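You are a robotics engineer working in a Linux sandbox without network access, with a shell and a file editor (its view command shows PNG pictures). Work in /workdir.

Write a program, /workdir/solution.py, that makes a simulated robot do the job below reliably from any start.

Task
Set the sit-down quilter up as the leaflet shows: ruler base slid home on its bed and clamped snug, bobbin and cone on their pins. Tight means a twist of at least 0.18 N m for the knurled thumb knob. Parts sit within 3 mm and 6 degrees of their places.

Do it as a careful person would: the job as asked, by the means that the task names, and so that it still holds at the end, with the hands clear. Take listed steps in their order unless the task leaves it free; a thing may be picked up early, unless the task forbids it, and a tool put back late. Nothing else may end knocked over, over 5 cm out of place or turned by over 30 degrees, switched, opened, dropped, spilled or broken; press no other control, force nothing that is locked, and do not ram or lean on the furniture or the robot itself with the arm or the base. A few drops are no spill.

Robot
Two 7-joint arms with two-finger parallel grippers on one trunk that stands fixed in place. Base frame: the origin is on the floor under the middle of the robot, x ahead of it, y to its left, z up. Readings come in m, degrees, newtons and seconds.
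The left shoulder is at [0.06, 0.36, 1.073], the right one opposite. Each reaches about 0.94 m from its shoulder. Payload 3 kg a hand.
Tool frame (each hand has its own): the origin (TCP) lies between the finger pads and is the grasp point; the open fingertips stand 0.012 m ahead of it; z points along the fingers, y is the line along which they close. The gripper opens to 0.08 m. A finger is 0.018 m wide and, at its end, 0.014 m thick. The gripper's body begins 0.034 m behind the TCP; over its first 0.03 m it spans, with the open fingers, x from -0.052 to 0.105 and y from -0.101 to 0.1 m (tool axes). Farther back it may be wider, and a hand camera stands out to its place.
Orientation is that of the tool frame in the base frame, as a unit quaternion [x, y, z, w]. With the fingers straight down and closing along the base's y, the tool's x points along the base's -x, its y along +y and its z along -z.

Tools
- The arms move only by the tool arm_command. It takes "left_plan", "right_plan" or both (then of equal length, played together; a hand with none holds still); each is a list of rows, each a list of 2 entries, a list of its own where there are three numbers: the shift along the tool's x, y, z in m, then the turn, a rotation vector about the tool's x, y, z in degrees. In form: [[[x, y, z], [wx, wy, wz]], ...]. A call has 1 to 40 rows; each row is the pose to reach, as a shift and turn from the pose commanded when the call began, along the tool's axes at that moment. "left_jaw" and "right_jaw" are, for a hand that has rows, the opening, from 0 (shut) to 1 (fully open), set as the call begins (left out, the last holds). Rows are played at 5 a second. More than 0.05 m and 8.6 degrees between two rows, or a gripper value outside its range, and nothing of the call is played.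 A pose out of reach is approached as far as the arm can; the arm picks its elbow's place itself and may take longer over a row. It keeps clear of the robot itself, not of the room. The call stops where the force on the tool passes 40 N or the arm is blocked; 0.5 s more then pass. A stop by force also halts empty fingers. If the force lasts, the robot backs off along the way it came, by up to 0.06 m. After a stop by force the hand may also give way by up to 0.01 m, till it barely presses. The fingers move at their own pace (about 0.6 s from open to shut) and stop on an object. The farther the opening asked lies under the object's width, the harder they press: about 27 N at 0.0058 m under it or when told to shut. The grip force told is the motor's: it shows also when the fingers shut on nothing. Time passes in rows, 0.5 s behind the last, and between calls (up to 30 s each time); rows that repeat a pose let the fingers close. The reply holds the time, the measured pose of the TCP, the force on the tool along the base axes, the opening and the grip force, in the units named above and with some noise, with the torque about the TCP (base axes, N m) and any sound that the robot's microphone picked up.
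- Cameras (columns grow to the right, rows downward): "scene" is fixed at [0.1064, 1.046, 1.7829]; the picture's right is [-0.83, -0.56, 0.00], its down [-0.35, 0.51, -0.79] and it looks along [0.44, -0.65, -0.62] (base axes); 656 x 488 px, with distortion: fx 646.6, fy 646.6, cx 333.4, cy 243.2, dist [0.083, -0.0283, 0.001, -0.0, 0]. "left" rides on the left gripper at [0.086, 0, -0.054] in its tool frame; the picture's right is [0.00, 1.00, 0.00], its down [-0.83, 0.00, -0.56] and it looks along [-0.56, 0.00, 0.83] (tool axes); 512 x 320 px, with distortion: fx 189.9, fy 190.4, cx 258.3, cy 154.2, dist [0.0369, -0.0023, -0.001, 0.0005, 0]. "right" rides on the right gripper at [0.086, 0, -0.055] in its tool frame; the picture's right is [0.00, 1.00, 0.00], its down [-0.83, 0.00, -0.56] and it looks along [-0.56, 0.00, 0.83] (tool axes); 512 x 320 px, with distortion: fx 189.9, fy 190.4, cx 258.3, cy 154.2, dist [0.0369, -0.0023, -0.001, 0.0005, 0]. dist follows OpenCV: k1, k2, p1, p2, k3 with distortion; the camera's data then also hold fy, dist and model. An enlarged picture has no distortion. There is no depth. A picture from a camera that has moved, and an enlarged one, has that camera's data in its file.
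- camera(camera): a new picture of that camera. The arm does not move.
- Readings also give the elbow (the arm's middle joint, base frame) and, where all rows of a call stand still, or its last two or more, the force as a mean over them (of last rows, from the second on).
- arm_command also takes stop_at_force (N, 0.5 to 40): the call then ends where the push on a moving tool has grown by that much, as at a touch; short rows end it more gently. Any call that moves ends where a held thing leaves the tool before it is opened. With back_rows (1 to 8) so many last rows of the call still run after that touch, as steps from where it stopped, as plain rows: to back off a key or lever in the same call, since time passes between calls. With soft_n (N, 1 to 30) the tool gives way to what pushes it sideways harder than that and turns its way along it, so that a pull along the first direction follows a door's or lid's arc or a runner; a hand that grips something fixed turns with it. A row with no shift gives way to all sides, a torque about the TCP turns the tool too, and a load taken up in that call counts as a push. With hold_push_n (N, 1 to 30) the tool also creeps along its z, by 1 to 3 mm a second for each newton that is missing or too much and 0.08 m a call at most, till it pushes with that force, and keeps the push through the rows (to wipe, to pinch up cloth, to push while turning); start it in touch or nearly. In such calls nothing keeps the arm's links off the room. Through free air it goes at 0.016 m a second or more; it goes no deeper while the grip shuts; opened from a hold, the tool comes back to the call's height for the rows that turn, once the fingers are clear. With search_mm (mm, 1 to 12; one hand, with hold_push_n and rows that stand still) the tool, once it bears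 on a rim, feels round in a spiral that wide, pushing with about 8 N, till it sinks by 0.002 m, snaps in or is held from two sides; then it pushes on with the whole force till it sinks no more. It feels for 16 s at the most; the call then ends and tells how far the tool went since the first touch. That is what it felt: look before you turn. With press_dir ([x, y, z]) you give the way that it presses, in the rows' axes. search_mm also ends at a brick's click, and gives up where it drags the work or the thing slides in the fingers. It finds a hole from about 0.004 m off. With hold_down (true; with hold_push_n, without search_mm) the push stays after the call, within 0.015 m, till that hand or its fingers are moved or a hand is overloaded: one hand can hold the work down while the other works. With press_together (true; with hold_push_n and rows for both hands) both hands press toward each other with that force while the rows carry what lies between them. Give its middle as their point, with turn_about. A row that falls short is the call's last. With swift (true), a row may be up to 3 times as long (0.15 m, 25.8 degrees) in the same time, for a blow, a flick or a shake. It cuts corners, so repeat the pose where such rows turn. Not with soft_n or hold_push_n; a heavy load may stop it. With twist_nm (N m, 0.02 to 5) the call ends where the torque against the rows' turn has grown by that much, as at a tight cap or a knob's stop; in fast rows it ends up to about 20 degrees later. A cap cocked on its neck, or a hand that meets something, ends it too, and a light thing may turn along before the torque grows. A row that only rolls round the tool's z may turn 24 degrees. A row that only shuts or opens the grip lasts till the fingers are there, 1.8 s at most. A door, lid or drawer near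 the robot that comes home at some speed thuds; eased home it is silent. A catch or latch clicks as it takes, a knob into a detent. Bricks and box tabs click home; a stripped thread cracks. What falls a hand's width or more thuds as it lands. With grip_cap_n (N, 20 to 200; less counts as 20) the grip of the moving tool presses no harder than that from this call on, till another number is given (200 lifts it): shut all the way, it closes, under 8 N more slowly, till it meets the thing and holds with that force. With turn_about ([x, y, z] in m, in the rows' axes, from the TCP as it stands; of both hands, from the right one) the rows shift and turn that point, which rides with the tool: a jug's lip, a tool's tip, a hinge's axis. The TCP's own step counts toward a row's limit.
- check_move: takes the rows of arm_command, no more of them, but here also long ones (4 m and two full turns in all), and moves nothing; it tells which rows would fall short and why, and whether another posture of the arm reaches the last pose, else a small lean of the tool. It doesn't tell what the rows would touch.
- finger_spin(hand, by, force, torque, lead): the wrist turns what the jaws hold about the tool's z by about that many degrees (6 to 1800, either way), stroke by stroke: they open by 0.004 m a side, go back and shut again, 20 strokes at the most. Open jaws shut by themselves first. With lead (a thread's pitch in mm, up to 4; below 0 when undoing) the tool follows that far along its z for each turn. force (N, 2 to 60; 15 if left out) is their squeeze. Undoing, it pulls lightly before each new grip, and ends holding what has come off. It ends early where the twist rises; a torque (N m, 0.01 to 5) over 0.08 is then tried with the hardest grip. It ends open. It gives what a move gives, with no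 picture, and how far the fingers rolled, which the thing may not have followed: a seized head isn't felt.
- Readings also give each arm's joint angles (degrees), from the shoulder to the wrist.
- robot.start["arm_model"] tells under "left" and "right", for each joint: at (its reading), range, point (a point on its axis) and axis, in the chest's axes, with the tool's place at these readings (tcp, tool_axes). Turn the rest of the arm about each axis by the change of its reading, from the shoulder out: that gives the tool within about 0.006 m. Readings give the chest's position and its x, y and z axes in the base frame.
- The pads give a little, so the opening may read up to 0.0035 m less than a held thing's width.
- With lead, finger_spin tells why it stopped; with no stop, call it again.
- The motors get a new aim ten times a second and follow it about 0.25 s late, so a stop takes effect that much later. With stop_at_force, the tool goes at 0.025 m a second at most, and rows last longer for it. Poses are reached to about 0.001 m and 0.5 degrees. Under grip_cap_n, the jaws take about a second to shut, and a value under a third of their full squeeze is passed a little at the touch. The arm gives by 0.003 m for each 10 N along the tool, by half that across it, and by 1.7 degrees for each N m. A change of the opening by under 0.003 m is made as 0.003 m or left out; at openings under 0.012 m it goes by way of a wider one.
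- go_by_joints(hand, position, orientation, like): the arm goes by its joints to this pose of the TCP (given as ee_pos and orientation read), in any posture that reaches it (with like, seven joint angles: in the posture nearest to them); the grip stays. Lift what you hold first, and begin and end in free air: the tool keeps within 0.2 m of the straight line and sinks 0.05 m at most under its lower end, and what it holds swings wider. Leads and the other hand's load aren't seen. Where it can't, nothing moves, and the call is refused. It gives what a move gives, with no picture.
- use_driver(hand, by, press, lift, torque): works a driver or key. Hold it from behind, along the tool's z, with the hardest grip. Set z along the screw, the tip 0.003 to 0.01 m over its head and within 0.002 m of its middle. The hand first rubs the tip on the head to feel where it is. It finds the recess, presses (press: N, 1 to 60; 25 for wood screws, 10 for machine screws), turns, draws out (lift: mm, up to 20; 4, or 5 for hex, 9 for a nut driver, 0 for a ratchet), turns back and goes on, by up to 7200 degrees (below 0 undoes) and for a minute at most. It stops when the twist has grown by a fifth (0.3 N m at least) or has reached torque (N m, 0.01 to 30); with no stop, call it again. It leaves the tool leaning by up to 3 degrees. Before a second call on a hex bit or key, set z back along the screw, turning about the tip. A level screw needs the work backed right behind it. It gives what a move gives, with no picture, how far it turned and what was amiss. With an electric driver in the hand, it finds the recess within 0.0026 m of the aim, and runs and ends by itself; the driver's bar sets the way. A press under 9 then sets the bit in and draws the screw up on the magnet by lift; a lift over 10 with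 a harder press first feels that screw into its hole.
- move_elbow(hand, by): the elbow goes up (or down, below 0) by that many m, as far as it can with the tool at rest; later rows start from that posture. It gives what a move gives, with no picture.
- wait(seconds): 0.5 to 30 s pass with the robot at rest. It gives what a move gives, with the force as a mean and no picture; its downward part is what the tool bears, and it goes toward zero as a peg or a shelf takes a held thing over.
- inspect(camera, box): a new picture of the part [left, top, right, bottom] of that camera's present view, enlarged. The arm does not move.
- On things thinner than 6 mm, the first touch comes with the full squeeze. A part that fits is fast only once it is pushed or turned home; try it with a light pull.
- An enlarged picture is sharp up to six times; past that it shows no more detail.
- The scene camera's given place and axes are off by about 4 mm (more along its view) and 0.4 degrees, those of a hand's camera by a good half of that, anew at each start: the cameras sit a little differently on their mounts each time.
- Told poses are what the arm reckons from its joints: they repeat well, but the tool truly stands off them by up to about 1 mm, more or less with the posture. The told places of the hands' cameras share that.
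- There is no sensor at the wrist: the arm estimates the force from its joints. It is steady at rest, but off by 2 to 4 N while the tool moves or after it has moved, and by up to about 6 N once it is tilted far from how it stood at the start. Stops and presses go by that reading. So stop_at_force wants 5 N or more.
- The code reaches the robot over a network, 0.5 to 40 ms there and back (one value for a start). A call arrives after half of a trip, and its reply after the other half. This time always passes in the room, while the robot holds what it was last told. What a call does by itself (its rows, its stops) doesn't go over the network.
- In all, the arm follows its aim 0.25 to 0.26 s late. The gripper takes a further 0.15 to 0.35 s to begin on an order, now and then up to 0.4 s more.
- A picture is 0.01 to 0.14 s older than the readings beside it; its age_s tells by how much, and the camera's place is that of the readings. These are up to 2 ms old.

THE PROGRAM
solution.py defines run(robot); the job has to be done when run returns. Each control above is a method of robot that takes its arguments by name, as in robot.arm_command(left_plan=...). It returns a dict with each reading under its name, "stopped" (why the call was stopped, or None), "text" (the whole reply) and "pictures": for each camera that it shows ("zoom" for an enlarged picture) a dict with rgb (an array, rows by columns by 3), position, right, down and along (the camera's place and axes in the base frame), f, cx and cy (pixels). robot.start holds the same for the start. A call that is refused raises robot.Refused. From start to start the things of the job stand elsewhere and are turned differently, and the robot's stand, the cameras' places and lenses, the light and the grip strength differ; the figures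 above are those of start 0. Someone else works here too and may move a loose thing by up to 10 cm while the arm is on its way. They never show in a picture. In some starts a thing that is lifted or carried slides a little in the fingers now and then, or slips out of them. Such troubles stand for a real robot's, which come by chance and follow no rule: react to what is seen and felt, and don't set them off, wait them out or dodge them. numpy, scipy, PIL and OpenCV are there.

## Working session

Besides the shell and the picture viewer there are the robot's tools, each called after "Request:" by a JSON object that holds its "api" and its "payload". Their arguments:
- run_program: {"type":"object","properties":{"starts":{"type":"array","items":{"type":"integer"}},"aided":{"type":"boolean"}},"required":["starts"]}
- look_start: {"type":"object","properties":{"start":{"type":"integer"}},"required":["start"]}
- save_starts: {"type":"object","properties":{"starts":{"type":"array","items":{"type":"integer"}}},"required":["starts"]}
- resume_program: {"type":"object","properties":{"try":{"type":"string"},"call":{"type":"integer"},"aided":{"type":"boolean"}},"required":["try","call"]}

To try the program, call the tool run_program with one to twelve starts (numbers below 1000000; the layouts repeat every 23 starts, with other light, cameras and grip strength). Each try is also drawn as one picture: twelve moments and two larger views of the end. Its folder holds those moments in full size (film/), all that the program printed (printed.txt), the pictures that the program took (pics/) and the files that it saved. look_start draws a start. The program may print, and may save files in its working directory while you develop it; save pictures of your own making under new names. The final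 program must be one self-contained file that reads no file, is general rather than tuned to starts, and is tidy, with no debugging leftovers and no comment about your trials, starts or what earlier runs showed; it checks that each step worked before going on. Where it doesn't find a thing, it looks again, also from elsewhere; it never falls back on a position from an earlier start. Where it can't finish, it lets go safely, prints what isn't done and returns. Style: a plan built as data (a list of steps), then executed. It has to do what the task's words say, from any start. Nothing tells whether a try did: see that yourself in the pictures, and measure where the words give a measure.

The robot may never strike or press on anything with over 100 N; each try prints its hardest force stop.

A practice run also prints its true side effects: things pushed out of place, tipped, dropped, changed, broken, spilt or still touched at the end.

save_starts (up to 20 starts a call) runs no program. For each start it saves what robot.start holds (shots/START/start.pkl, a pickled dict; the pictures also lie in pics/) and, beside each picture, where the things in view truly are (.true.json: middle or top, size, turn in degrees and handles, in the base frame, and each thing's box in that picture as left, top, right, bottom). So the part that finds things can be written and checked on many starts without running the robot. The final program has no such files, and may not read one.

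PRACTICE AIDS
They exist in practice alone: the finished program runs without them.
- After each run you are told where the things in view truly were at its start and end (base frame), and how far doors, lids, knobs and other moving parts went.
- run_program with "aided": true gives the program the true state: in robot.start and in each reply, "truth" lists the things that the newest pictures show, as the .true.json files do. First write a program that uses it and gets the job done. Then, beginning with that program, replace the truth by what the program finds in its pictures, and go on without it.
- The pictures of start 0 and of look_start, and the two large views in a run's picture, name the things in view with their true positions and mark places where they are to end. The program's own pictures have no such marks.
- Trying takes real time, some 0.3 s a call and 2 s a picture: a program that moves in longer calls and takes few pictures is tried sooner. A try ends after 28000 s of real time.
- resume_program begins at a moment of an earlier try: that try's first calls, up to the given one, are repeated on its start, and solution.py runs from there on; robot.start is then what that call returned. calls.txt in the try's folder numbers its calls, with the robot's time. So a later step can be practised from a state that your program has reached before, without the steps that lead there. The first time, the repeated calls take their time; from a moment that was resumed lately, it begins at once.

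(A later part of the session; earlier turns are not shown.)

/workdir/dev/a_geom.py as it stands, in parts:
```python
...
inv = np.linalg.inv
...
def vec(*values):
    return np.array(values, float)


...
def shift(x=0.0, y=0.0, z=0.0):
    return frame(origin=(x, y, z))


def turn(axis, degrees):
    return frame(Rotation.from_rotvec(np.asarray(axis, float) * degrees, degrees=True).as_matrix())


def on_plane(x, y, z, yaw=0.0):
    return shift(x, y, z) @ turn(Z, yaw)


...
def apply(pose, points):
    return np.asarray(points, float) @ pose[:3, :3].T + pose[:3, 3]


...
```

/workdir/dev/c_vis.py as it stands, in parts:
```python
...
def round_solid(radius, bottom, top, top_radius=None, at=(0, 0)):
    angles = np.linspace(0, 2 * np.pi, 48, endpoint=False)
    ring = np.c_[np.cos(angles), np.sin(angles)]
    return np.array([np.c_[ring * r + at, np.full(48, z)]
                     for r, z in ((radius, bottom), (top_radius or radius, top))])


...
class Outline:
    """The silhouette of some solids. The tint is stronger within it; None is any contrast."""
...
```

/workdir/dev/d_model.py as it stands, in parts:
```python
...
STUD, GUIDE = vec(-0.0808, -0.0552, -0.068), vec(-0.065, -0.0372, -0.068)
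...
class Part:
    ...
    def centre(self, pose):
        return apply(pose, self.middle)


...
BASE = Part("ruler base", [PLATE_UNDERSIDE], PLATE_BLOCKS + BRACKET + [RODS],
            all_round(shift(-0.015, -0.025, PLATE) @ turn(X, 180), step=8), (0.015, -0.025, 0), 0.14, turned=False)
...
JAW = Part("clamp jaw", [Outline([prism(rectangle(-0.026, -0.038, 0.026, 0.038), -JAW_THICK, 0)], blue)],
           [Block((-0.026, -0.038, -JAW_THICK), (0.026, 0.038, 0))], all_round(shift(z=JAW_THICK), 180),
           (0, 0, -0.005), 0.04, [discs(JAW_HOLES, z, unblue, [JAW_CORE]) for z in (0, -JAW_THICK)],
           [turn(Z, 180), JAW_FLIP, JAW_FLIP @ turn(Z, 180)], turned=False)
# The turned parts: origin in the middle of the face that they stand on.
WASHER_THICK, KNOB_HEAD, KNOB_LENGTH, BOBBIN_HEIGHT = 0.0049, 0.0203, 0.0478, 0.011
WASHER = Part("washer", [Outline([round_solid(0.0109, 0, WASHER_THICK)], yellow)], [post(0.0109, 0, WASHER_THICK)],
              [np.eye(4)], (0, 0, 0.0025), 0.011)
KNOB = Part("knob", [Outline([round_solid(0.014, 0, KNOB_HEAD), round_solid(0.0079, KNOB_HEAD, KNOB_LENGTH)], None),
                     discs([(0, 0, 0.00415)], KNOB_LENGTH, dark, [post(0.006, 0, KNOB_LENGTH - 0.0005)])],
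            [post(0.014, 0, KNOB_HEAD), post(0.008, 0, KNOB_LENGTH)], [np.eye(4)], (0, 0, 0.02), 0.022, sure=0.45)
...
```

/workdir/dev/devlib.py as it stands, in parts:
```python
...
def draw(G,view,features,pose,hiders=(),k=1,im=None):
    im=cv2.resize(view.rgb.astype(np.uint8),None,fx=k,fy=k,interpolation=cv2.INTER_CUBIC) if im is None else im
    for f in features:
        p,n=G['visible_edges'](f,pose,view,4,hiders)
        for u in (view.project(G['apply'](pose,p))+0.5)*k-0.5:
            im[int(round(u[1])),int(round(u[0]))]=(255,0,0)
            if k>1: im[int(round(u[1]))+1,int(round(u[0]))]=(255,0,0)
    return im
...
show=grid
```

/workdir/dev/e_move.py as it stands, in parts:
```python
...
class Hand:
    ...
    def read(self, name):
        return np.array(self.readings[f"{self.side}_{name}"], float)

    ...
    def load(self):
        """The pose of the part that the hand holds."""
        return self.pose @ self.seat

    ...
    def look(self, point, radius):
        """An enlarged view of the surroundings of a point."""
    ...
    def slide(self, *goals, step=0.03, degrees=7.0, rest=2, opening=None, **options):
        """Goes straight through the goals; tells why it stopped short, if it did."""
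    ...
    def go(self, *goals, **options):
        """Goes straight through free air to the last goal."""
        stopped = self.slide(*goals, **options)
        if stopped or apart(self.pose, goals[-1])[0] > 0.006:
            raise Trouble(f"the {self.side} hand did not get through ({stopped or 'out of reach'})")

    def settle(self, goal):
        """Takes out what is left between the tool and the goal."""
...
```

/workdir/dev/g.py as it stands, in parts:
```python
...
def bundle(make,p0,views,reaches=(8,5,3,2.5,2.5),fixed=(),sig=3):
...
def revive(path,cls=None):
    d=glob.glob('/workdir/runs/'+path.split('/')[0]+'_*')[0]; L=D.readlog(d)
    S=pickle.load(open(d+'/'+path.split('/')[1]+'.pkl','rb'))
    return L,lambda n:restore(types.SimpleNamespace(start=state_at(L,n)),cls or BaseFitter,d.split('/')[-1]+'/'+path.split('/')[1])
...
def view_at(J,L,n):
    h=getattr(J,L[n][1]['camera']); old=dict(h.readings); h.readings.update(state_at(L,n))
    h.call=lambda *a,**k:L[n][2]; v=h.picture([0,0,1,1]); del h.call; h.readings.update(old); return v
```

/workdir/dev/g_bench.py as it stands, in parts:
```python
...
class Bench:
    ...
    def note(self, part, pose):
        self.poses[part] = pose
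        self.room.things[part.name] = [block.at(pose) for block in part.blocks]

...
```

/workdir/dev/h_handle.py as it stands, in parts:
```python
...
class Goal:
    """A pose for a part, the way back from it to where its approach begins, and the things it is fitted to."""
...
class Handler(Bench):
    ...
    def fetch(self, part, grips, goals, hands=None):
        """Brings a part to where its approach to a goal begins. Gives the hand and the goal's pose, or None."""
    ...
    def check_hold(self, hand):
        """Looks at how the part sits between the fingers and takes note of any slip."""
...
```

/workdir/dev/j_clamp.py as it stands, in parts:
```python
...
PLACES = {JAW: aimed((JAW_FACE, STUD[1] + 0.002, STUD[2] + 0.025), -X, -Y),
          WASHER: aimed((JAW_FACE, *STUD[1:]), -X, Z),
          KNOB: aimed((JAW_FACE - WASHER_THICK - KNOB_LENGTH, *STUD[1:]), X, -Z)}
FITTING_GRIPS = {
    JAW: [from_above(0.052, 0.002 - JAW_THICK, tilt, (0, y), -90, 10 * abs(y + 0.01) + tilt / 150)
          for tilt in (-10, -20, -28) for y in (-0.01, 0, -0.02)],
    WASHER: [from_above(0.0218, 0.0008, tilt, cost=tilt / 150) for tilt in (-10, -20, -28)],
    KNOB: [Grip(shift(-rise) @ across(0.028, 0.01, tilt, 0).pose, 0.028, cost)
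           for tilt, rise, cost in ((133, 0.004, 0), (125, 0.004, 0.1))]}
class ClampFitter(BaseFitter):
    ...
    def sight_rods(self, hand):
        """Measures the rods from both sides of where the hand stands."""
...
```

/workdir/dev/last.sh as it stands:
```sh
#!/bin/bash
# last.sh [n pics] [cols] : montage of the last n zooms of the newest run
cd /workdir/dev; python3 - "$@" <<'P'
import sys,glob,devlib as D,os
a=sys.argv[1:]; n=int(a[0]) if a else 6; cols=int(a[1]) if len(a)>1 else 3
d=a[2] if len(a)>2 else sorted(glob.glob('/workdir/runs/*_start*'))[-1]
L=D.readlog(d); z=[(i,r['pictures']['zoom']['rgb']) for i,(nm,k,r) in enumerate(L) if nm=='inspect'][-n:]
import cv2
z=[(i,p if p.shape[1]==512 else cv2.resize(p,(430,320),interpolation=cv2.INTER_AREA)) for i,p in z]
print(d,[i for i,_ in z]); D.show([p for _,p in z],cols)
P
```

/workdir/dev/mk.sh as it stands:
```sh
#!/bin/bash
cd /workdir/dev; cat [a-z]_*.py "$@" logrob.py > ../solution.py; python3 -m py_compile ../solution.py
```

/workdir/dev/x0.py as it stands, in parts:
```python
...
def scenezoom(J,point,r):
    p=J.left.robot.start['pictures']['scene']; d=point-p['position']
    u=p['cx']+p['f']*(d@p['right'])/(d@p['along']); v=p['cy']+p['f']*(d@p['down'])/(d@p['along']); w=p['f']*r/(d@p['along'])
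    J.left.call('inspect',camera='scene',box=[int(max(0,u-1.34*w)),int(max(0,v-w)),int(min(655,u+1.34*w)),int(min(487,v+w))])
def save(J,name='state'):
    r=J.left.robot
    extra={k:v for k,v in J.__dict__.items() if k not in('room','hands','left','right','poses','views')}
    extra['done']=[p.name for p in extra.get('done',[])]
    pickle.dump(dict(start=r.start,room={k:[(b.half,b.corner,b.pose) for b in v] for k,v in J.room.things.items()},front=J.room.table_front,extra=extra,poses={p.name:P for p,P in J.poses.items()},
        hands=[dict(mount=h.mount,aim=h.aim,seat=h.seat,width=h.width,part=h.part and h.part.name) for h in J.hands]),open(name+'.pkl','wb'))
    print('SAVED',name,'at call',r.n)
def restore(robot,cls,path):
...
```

Request:
{"api": "resume_program", "payload": {"try": "runs/022_start0", "call": 212}}

```text
start 0: the program ran to its end; ended at 347 s after 53 calls; force stops 0; side effects: none; picture: runs/023_start0/film.png
truly, at the start (base frame, m): slotted ruler base middle [0.759, 0.491, 0.783], turned 82.0 degrees; clamp jaw middle [0.649, 0.255, 0.761], turned -62.0 degrees; thrust washer middle [0.68, 0.195, 0.758], turned -62.0 degrees; brass bobbin middle [0.618, 0.018, 0.745], turned -83.0 degrees; quilting thread cone middle [0.682, -0.239, 0.79], turned 164.0 degrees; knurled thumb knob middle [0.704, 0.149, 0.772], turned -62.0 degrees
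truly, at the end (base frame, m): slotted ruler base middle [0.843, 0.149, 0.842], turned -90.0 degrees; clamp jaw middle [0.784, 0.118, 0.836], turned -90.0 degrees; thrust washer middle [0.76, 0.118, 0.811], turned 90.0 degrees; brass bobbin middle [0.618, 0.018, 0.745], turned -83.0 degrees; quilting thread cone middle [0.682, -0.239, 0.79], turned 164.0 degrees; knurled thumb knob middle [0.724, 0.411, 0.754], turned -90.0 degrees; small ribbed board middle [0.675, 0.206, 0.75], turned -62.0 degrees; leaflet middle [1.07, 0.375, 0.873], turned -82.0 degrees; black plug middle [0.658, -0.542, 0.747], turned 90.0 degrees; black plug middle [0.658, -0.458, 0.747], turned 90.0 degrees
cpu 3 SAVED state at call 53
```

```bash
cd /workdir/dev; cat $(ls -d ../runs/*_start* | tail -1)/trace.txt | grep -v go_ | cut -c1-170; ./last.sh 9 3
```

```text
plan washer left 0.34 2 24 [ 0.3318 -0.3321 -0.8829] [-0.624   0.6246 -0.4695] [ 0.8829 -0.0007 -0.4695] [ 0.4695 -0.0004  0.8829]
[5] arm l3 t298 [0.6566,0.2178,0.8329] F[1.0,0.43,0.0] M[-0.12,0.01,0.1] g0.0396/0.0 q[-51,56,57,120,-77,20,12] {'left_jaw': 0.497} 
  close washer 0.94 0.99 [ 0.0007  0.0002 -0.0007]
[7] arm l4 t300 [0.6704,0.2049,0.7989] F[0.45,-0.25,0.49] M[0.04,0.02,0.04] g0.0396/0.0 q[-45,60,52,114,-80,19,14]  
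  close washer 0.89 0.97 [-0.0002  0.0002  0.0002]
[9] arm l6 t302 [0.6806,0.1945,0.7708] F[-0.29,0.06,-0.92] M[-0.19,-0.09,0.19] g0.0396/0.2 q[-41,64,50,110,-83,18,16] {'stop_at_force': 12} 
[10] arm l6 t304 [0.6806,0.1945,0.7708] F[-0.58,0.08,-0.87] M[-0.2,-0.1,0.18] g0.0209/27.2 q[-41,64,50,110,-83,18,16] {'left_jaw': 0.0} 
[11] arm l8 t306 [0.6724,0.203,0.8081] F[0.85,-0.11,-0.88] M[0.02,0.08,0.0] g0.0209/26.4 q[-45,60,53,115,-79,19,13]  
  hold washer 0.26 [ 0.0676 -0.0056  0.0811] [-0.  0.  0.] 0.60 [ 0.0855  0.0186 -0.3274] [ 0.  2. -0.]
[36] arm l3 t329 [0.7089,0.1185,0.813] F[1.51,-2.33,-1.07] M[-0.06,-0.17,0.28] g0.0209/27.1 q[-21,54,46,111,-148,51,-50]  
  hold washer 0.73 [0.1072 0.0079 0.1285] [ 0.  0. -0.] 0.96 [-0.2494 -0.0248 -0.0001] [ 0.2 -2.1 -0.1]
SAVED held at call 37
[38] arm l5 t331 [0.6988,0.0637,0.8281] F[0.46,-1.1,-1.83] M[-0.18,-0.32,0.06] g0.0209/27.0 q[-16,54,48,110,-143,54,-53]  
[40] arm l5 t332 [0.7087,0.1185,0.8131] F[1.31,-1.01,-0.36] M[-0.23,-0.24,0.1] g0.0209/26.8 q[-21,54,46,111,-148,51,-50]  
[41] arm l5 t334 [0.6985,0.1738,0.8284] F[1.44,-1.25,-1.9] M[-0.22,-0.31,-0.04] g0.0209/27.0 q[-28,48,46,117,-152,47,-46]  
[43] arm l5 t336 [0.7088,0.1188,0.8132] F[0.46,-0.08,-0.79] M[-0.27,-0.12,0.04] g0.0209/27.5 q[-21,54,46,111,-148,50,-50]  
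  rods 2 0.94 [0.2942 0.1876 0.041 ] [ 0.     -0.      0.0707]
  hold washer 0.94 [ 0.0367 -0.001   0.0428] [ 0. -0. -0.] 0.94 [ 0.1587  0.0125 -0.0396] [ 0.2 -0.  -0.1]
[45] arm l5 t337 [0.7297,0.1187,0.8134] F[-0.4,0.76,-1.09] M[-0.34,-0.34,-0.12] g0.0209/26.9 q[-20,55,45,107,-148,48,-52]  
[47] arm l12 t340 [0.738,0.1186,0.8132] F[-0.27,-0.23,-4.78] M[-0.3,-0.44,0.06] g0.0209/27.0 q[-19,56,44,105,-148,47,-52] {'stop_at_force': 7} 
-0.026 None [-0.1028 -0.1808 26.836 ]
[48] arm l12 t343 [0.7484,0.1186,0.8127] F[-0.21,-1.33,-4.07] M[-0.15,-0.3,0.06] g0.0209/27.3 q[-19,57,44,102,-148,46,-53] {'stop_at_force': 7} 
-0.0165 None [-0.6028 -0.1855 16.436 ]
[50] arm l6 t345 [0.748,0.1187,0.8134] F[0.6,-1.42,-2.79] M[-0.15,-0.35,0.13] g0.033/0.0 q[-19,57,44,102,-148,46,-53] {'left_jaw': 0.411} 
[51] arm l5 t347 [0.7213,0.1192,0.8272] F[0.93,-0.98,-1.19] M[-0.12,-0.3,0.04] g0.033/0.2 q[-21,53,46,109,-147,48,-52]  
SAVED state at call 53
/workdir/runs/023_start0 [12, 37, 39, 42, 44, 46, 49, 52, 53]
```

View /workdir/pics/a.png

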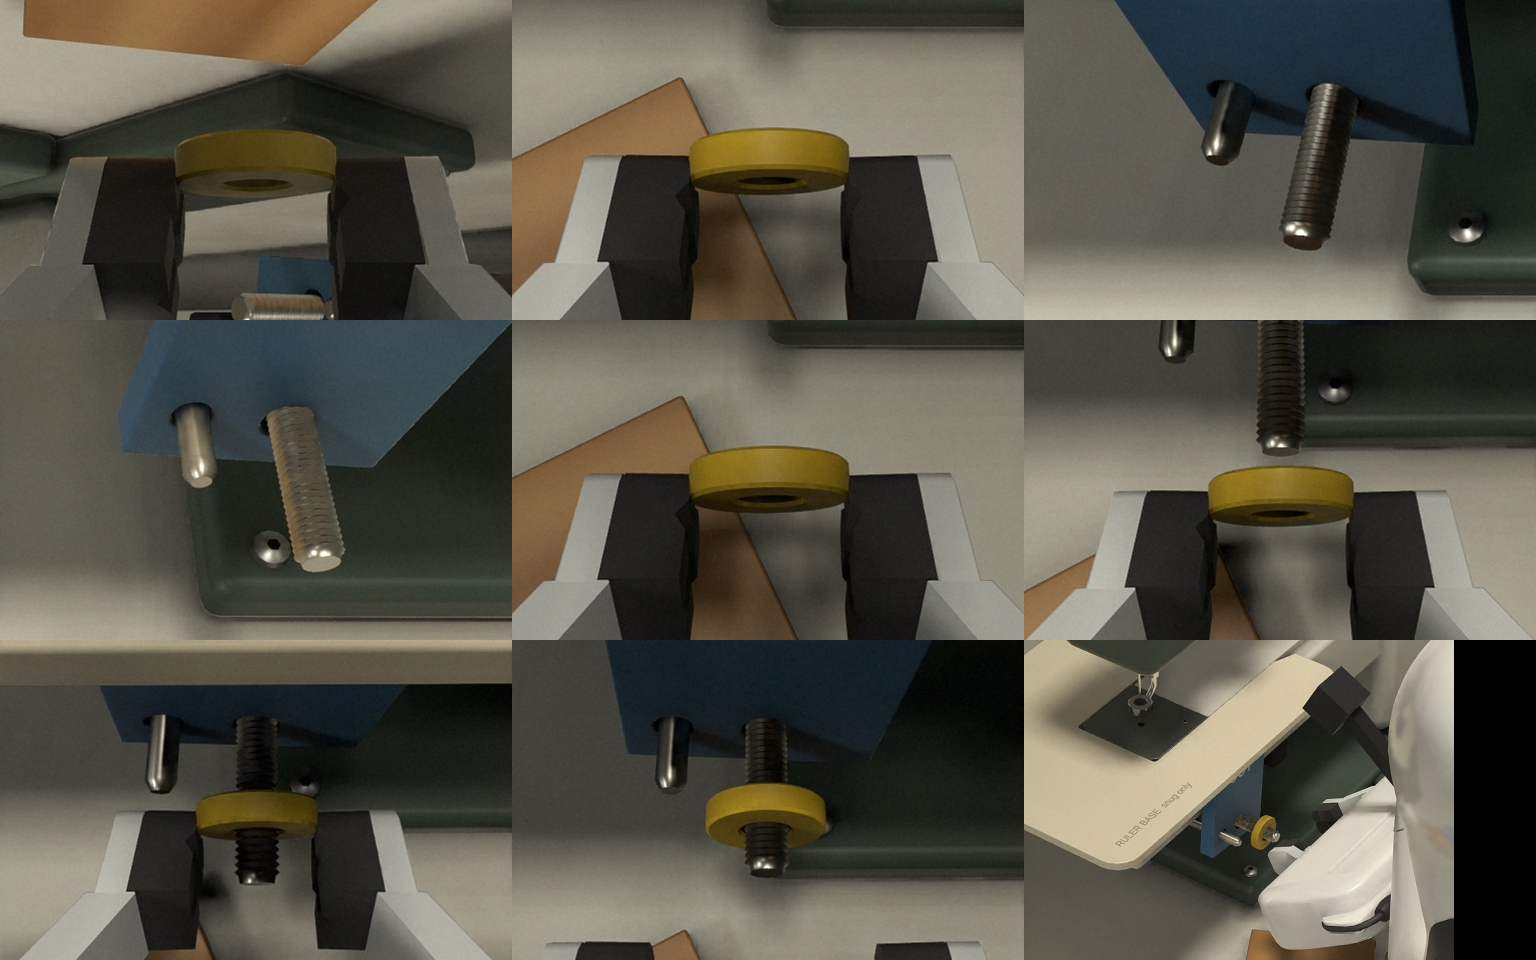

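```bash
cd /workdir/dev; sed -i 's/Grip(shift(-rise) @ across/Grip(shift(rise) @ across/' j_clamp.py; cat > e17.py <<'E'
def run(robot):
    J=restore(robot,ClampFitter,'023_start0/state'); L,R=J.left,J.right
    B=J.poses[BASE]
    h,pose=J.fetch(KNOB,FITTING_GRIPS[KNOB],[Goal(B@shift(-0.02)@PLACES[KNOB],-0.03*B[:3,0],(BASE.name,))])
    B=J.sight_rods(h); J.check_hold(h)
    J.spin=spin=inv(J.poses[BASE]@PLACES[KNOB])@pose; spin[:3,3]=0; J.note(BASE,B)
    T=lambda x: B@shift(x)@PLACES[KNOB]@spin@inv(h.seat)
    h.go(T(-0.03),step=0.01); h.settle(T(-0.03)); h.look(apply(B,STUD),0.025)
    save(J,'held')
    for x in (-0.022,-0.015,-0.008,0):
        st=h.slide(T(x),step=0.001,stop_at_force=6); print(x,st,apply(inv(B@PLACES[KNOB]),h.load[:3,3])*1000)
        if st: break
    h.look(apply(B,STUD),0.03); scenezoom(J,J.poses[JAW][:3,3],0.1)
    save(J)
E
./mk.sh x0.py e17.py; tail -1 ../runs/023_start0/calls.txt
```

```text
265 346.9 s inspect
```

Request:
{"api": "resume_program", "payload": {"try": "runs/023_start0", "call": 265}}

```text
start 0: the program ran to its end; ended at 377 s after 31 calls; force stops 0; side effects: rb knob is still touched; picture: runs/024_start0/film.png
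truly, at the start (base frame, m): slotted ruler base middle [0.759, 0.491, 0.783], turned 82.0 degrees; clamp jaw middle [0.649, 0.255, 0.761], turned -62.0 degrees; thrust washer middle [0.68, 0.195, 0.758], turned -62.0 degrees; brass bobbin middle [0.618, 0.018, 0.745], turned -83.0 degrees; quilting thread cone middle [0.682, -0.239, 0.79], turned 164.0 degrees; knurled thumb knob middle [0.704, 0.149, 0.772], turned -62.0 degrees
truly, at the end (base frame, m): slotted ruler base middle [0.843, 0.149, 0.842], turned -90.0 degrees; clamp jaw middle [0.784, 0.118, 0.836], turned -90.0 degrees; thrust washer middle [0.76, 0.119, 0.811], turned 90.0 degrees; brass bobbin middle [0.618, 0.018, 0.745], turned -83.0 degrees; quilting thread cone middle [0.682, -0.239, 0.79], turned 164.0 degrees; knurled thumb knob middle [0.725, 0.119, 0.809], turned -90.0 degrees; small ribbed board middle [0.675, 0.206, 0.75], turned -62.0 degrees; leaflet middle [1.07, 0.375, 0.873], turned -82.0 degrees; black plug middle [0.658, -0.542, 0.747], turned 90.0 degrees; black plug middle [0.658, -0.458, 0.747], turned 90.0 degrees
cpu 2 SAVED state at call 31
```

```bash
cd /workdir/dev; cat $(ls -d ../runs/*_start* | tail -1)/trace.txt | grep -v go_ | cut -c1-170; ./last.sh 9 3
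```

```text
plan knob left 0.07 1 9 [ 0.6837  0.0016 -0.7298] [0.7298 0.0008 0.6837] [ 0.682  -0.0005 -0.7314] [ 0.7314 -0.0006  0.682 ]
[2] arm l3 t351 [0.6629,0.4088,0.8094] F[1.23,-0.55,0.04] M[-0.05,-0.05,0.03] g0.046/0.0 q[-56,47,45,117,-146,17,-69] {'left_jaw': 0.575} 
  close knob 0.63 0.69 [ 0.0001  0.0028 -0.0006]
[4] arm l4 t352 [0.6892,0.4122,0.7808] F[1.34,-0.51,-0.78] M[-0.12,-0.14,0.03] g0.046/0.2 q[-52,53,42,110,-145,18,-71]  
  close knob 0.67 0.71 [-0.0005 -0.     -0.0003]
[6] arm l6 t354 [0.7102,0.4118,0.7574] F[2.0,-0.26,-1.17] M[-0.28,-0.08,-0.03] g0.046/0.0 q[-49,58,40,104,-145,17,-73] {'stop_at_force': 12} 
[7] arm l6 t356 [0.7102,0.4119,0.7575] F[2.13,-0.15,-1.14] M[-0.26,-0.11,-0.02] g0.0271/27.4 q[-48,58,40,104,-145,17,-73] {'left_jaw': 0.0} 
[8] arm l8 t359 [0.6935,0.4122,0.7908] F[0.29,0.51,-1.06] M[-0.24,-0.16,-0.09] g0.0271/27.0 q[-51,52,41,110,-144,16,-72]  
  hold knob 0.74 [-0.0198  0.0927 -0.0104] [-0. -0.  0.] 0.86 [ 0.4836  0.1529 -0.6944] [-0.1  2.1  0.1]
[18] arm l3 t367 [0.6866,0.1186,0.816] F[0.66,-0.68,-2.88] M[-0.13,-0.26,0.08] g0.0271/26.8 q[-27,55,52,111,-123,42,-73]  
  hold knob 0.65 [0.0334 0.0279 0.049 ] [-0. -0. -0.] 0.79 [ 1.3064  0.1359 -0.925 ] [-0.1  2.5  0.1]
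[20] arm l5 t368 [0.6768,0.0636,0.8312] F[1.17,0.82,-2.2] M[-0.21,-0.07,-0.11] g0.0271/27.0 q[-22,55,54,109,-119,46,-74]  
[22] arm l5 t370 [0.6869,0.1189,0.816] F[0.78,-1.0,-1.8] M[-0.04,-0.07,0.08] g0.0271/27.1 q[-27,54,52,111,-123,41,-74]  
[23] arm l5 t372 [0.6763,0.1735,0.8308] F[1.18,0.17,-1.42] M[-0.25,-0.18,0.06] g0.0271/27.2 q[-35,49,52,117,-125,37,-73]  
[25] arm l5 t373 [0.6868,0.1187,0.8158] F[0.58,-1.0,-1.53] M[-0.03,-0.17,-0.12] g0.0271/27.0 q[-27,55,52,111,-124,42,-74]  
  rods 2 0.9 [ 0.1515  0.3576 -0.1688] [ 0.     -0.      0.0632]
  hold knob 0.64 [ 0.0788 -0.1712  0.0533] [ 0.1  0.  -0. ] 0.81 [ 1.0266 -0.1272 -0.88  ] [ 0.   2.3 -0. ]
[27] arm l5 t375 [0.707,0.1193,0.8154] F[0.09,-0.2,-1.13] M[-0.19,-0.01,0.02] g0.0268/26.7 q[-26,56,51,106,-118,40,-80]  
SAVED held at call 28
[29] arm l11 t377 [0.7102,0.1188,0.8146] F[-1.7,0.7,-0.3] M[-0.16,-0.07,0.03] g0.0268/27.1 q[-26,57,51,106,-118,40,-80] {'stop_at_force': 6} STOP stopped in row 8 (left h
       ["stopped in row 8 (left hand): the force on the tool changed by as much as was asked; the commanded pose now lies on the row's line, as far along as the tool got"
-0.022 stopped in row 8 (left hand): the force on the tool changed by as much as was asked; the commanded pose now lies on the row's line, as far along as the tool got [ 
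SAVED state at call 31
/workdir/runs/024_start0 [5, 9, 19, 21, 24, 26, 28, 30, 31]
```

View /workdir/pics/a.png

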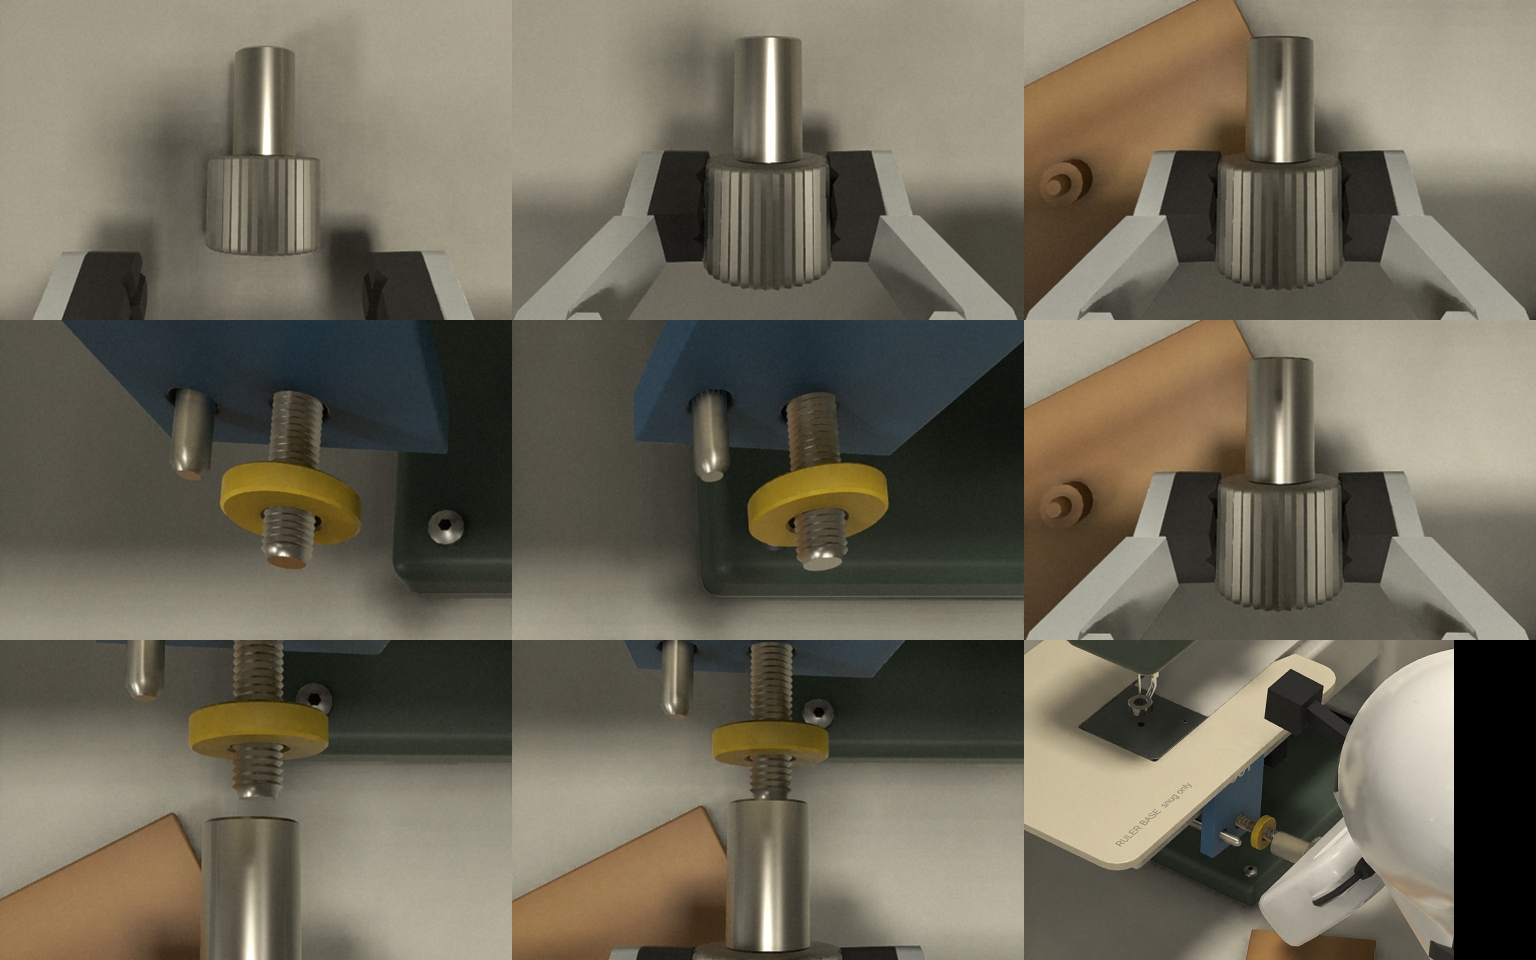

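```bash
cd /workdir/dev; cat > t35.py <<'E'
exec(open('g.py').read())
L,mk=revive('024/state',ClampFitter); J=mk(31)
V=[view_at(J,L,n) for n in (3,5)]; H=[view_at(J,L,n) for n in (9,19)]
L2,_=revive('020/state',ClampFitter); W=[view_at(J,L2,n) for n in (13,15)]; W2=[view_at(J,L2,36)]
def feats(p):
    q={k:v/1000 for k,v in p.items()}
    sol=[round_solid(q['rh']-q['c0'],0,q['c0'],q['rh']),round_solid(q['rh'],q['c0'],q['h']-q['c1']),round_solid(q['rh'],q['h']-q['c1'],q['h'],q['rh']-q['c1']),
         round_solid(q['rs'],q['h'],q['l']-q['c2']),round_solid(q['rs'],q['l']-q['c2'],q['l'],q['rs']-q['c2'])]
    return [Outline(sol,None)]
p0=dict(rh=13.8,c0=.6,c1=.6,c2=.4,h=20.3,rs=7.9,l=47.8)
def lying(p): return feats(p),on_plane(p['x']/1000,p['y']/1000,p['z']/1000,p['yaw'])@turn(Y,90)
def stand(p): return feats(p),shift(p['x']/1000,p['y']/1000,p['z']/1000)
p=bundle(lying,dict(p0,x=700,y=411.7,z=754,yaw=0),V+W2,fixed=('z',))
F,P=lying(p); ims=[D.draw(G,v,F,P) for v in V+W2]
p2=bundle(stand,dict(p0,x=704,y=148.3,z=748),W,fixed=('z',))
F,P=stand(p2); ims+=[D.draw(G,v,F,P) for v in W]
ims=[cv2.resize(i[20:300,150:370],None,fx=1.7,fy=1.7,interpolation=cv2.INTER_CUBIC) for i in ims]
D.show(ims,5)
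E
python3 t35.py
```

```text
share 0.72 rh=13.92±0.07 c0=1.05±0.43 c1=0.49±0.21 c2=0.50±0.10 h=20.28±0.19 rs=7.76±0.07 l=47.88±0.16 x=700.25±0.14 y=410.68±0.09 yaw=0.38±0.19
share 0.78 rh=13.55±0.08 c0=-0.31±0.16 c1=0.19±0.32 c2=-0.01±0.39 h=20.30±0.33 rs=7.58±0.16 l=48.65±0.33 x=703.85±0.15 y=148.64±0.07
```

View /workdir/pics/a.png

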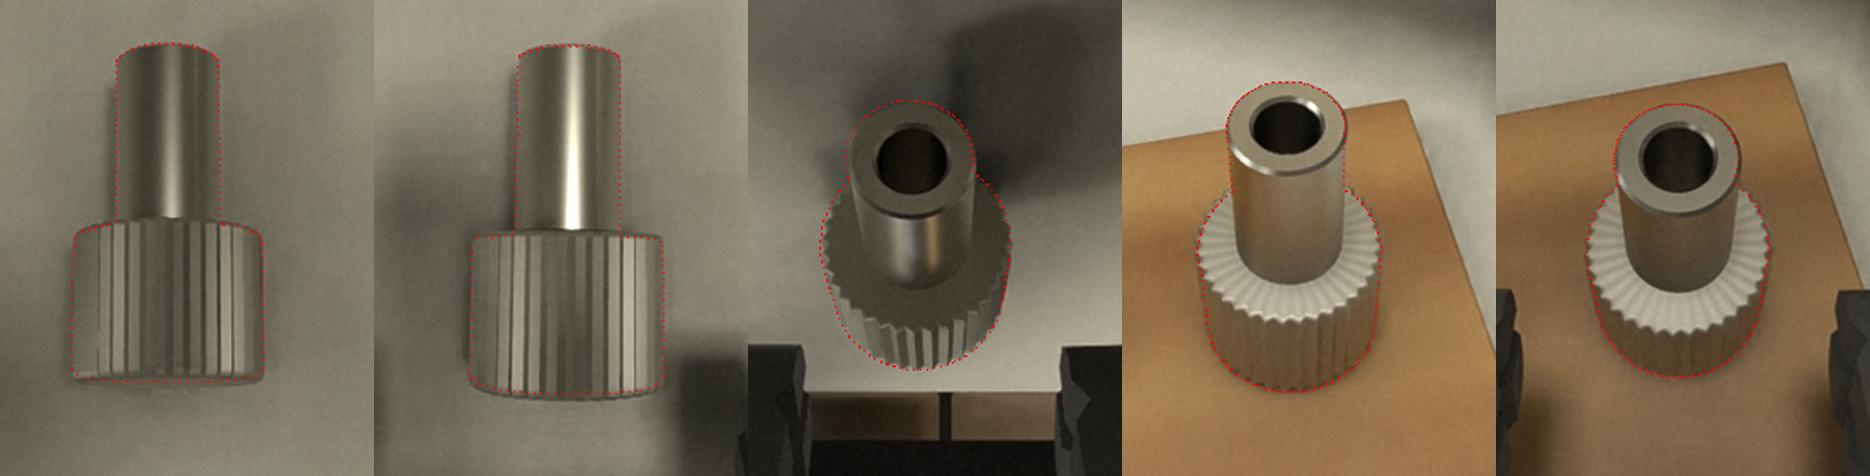

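```bash
cd /workdir/dev; python3 - <<'E'
p='d_model.py'; s=open(p).read()
s=s.replace("0.0049, 0.0203, 0.0478, 0.011","0.0049, 0.0202, 0.048, 0.011")
s=s.replace("round_solid(0.014, 0, KNOB_HEAD), round_solid(0.0079, KNOB_HEAD, KNOB_LENGTH)","round_solid(0.0137, 0, KNOB_HEAD), round_solid(0.0075, KNOB_HEAD, KNOB_LENGTH)")
open(p,'w').write(s)
E
sed -i 's/0\.0158/0.015/g' h_handle.py
cat > e18.py <<'E'
def run(robot):
    J=restore(robot,ClampFitter,'024_start0/held'); h=J.left; B=J.poses[BASE]
    c=KNOB.centre(h.seat); h.seat=shift(*(c-vec(1.03,-0.13,-0.88)/1000))@turn(Y,-2.3)@shift(*-c)@h.seat
    J.check_hold(h)
    T=lambda x,a=0: B@shift(x)@PLACES[KNOB]@turn(Z,a)@J.spin@inv(h.seat)
    where=lambda: apply(inv(B@PLACES[KNOB]),apply(h.load,(0,0,KNOB_LENGTH)))*1000-(0,0,48)
    h.go(T(-0.03),step=0.01); h.settle(T(-0.03))
    for x in (-0.022,-0.015,-0.008,0):
        st=h.slide(T(x),step=0.001,stop_at_force=6); print(x,bool(st),where())
        if st: break
    h.look(apply(B,STUD),0.03); scenezoom(J,J.poses[JAW][:3,3],0.06)
    save(J)
E
./mk.sh x0.py e18.py
```

```text
(no output)
```

Request:
{"api": "resume_program", "payload": {"try": "runs/024_start0", "call": 293}}

```text
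start 0: the program ran to its end; ended at 381 s after 6 calls; force stops 0; side effects: rb knob is still touched; picture: runs/025_start0/film.png
truly, at the start (base frame, m): slotted ruler base middle [0.759, 0.491, 0.783], turned 82.0 degrees; clamp jaw middle [0.649, 0.255, 0.761], turned -62.0 degrees; thrust washer middle [0.68, 0.195, 0.758], turned -62.0 degrees; brass bobbin middle [0.618, 0.018, 0.745], turned -83.0 degrees; quilting thread cone middle [0.682, -0.239, 0.79], turned 164.0 degrees; knurled thumb knob middle [0.704, 0.149, 0.772], turned -62.0 degrees
truly, at the end (base frame, m): slotted ruler base middle [0.845, 0.149, 0.845], turned -90.0 degrees; clamp jaw middle [0.783, 0.118, 0.836], turned -90.0 degrees; thrust washer middle [0.763, 0.118, 0.81], turned 83.0 degrees; brass bobbin middle [0.618, 0.018, 0.745], turned -83.0 degrees; quilting thread cone middle [0.682, -0.239, 0.79], turned 164.0 degrees; knurled thumb knob middle [0.728, 0.118, 0.81], turned -90.0 degrees; small ribbed board middle [0.675, 0.206, 0.75], turned -62.0 degrees; leaflet middle [1.07, 0.375, 0.873], turned -82.0 degrees; black plug middle [0.658, -0.542, 0.747], turned 90.0 degrees; black plug middle [0.658, -0.458, 0.747], turned 90.0 degrees
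cpu 0 SAVED state at call 6
```

```bash
cd /workdir/dev; cat $(ls -d ../runs/*_start* | tail -1)/trace.txt | grep -v go_ | cut -c1-170; ./last.sh 2 3
```

```text
  hold knob 0.49 [-0.0391 -0.0756 -0.0446] [ 0. -0. -0.] 0.90 [ 1.0947 -0.2449 -1.0329] [ 0.2  3.9 -0.1]
[2] arm l3 t376 [0.7068,0.1185,0.8153] F[0.39,0.11,-1.15] M[-0.14,-0.08,0.04] g0.0271/26.7 q[-26,57,51,106,-115,40,-82]  
[3] arm l11 t379 [0.7129,0.1188,0.8145] F[-4.42,-0.25,-1.96] M[-0.23,-0.03,0.11] g0.0271/26.3 q[-26,57,51,105,-114,40,-83] {'stop_at_force': 6} 
-0.022 False [  1.0018   0.079  -23.9156]
[4] arm l9 t381 [0.7148,0.1178,0.8144] F[-3.5,0.1,-1.9] M[-0.12,-0.08,0.2] g0.0271/27.3 q[-25,57,51,104,-114,40,-83] {'stop_at_force': 6} STOP stopped in row 6 (left hand
       ["stopped in row 6 (left hand): the force on the tool changed by as much as was asked; the commanded pose now lies on the row's line, as far along as the tool got"
-0.015 True [  1.005   -0.8895 -22.0068]
SAVED state at call 6
/workdir/runs/025_start0 [5, 6]
```

```bash
cd /workdir; ls dev; wc -l dev/[a-z]_*.py
```

```text
a_geom.py
b_kin.py
c_vis.py
d_model.py
devlib.py
e1.py
e10.py
e11.py
e12.py
e13.py
e14.py
e15.py
e16.py
e17.py
e18.py
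e2.py
e3.py
e4.py
e5.py
e6.py
e7.py
e8.py
e9.py
e_move.py
f_find.py
g.py
g_bench.py
h_handle.py
i_base.py
j_clamp.py
last.sh
lib0.py
logrob.py
mk.sh
mont.py
o1.txt
o2.txt
survey.pkl
t1.py
t10.py
t11.py
t12.py
t13.py
t14.py
t15.py
t16.py
t2.py
t20.py
t21.py
t22.py
t23.py
t24.py
t25.py
t26.py
t27.py
t28.py
t29.py
t3.py
t30.py
t31.py
t32.py
t33.py
t34.py
t35.py
t4.py
t5.py
t6.py
t7.py
t8.py
t9.py
tr.sh
x0.py
   97 dev/a_geom.py
  125 dev/b_kin.py
  305 dev/c_vis.py
  115 dev/d_model.py
  408 dev/e_move.py
   50 dev/f_find.py
  138 dev/g_bench.py
  225 dev/h_handle.py
   69 dev/i_base.py
   35 dev/j_clamp.py
 1567 total
```

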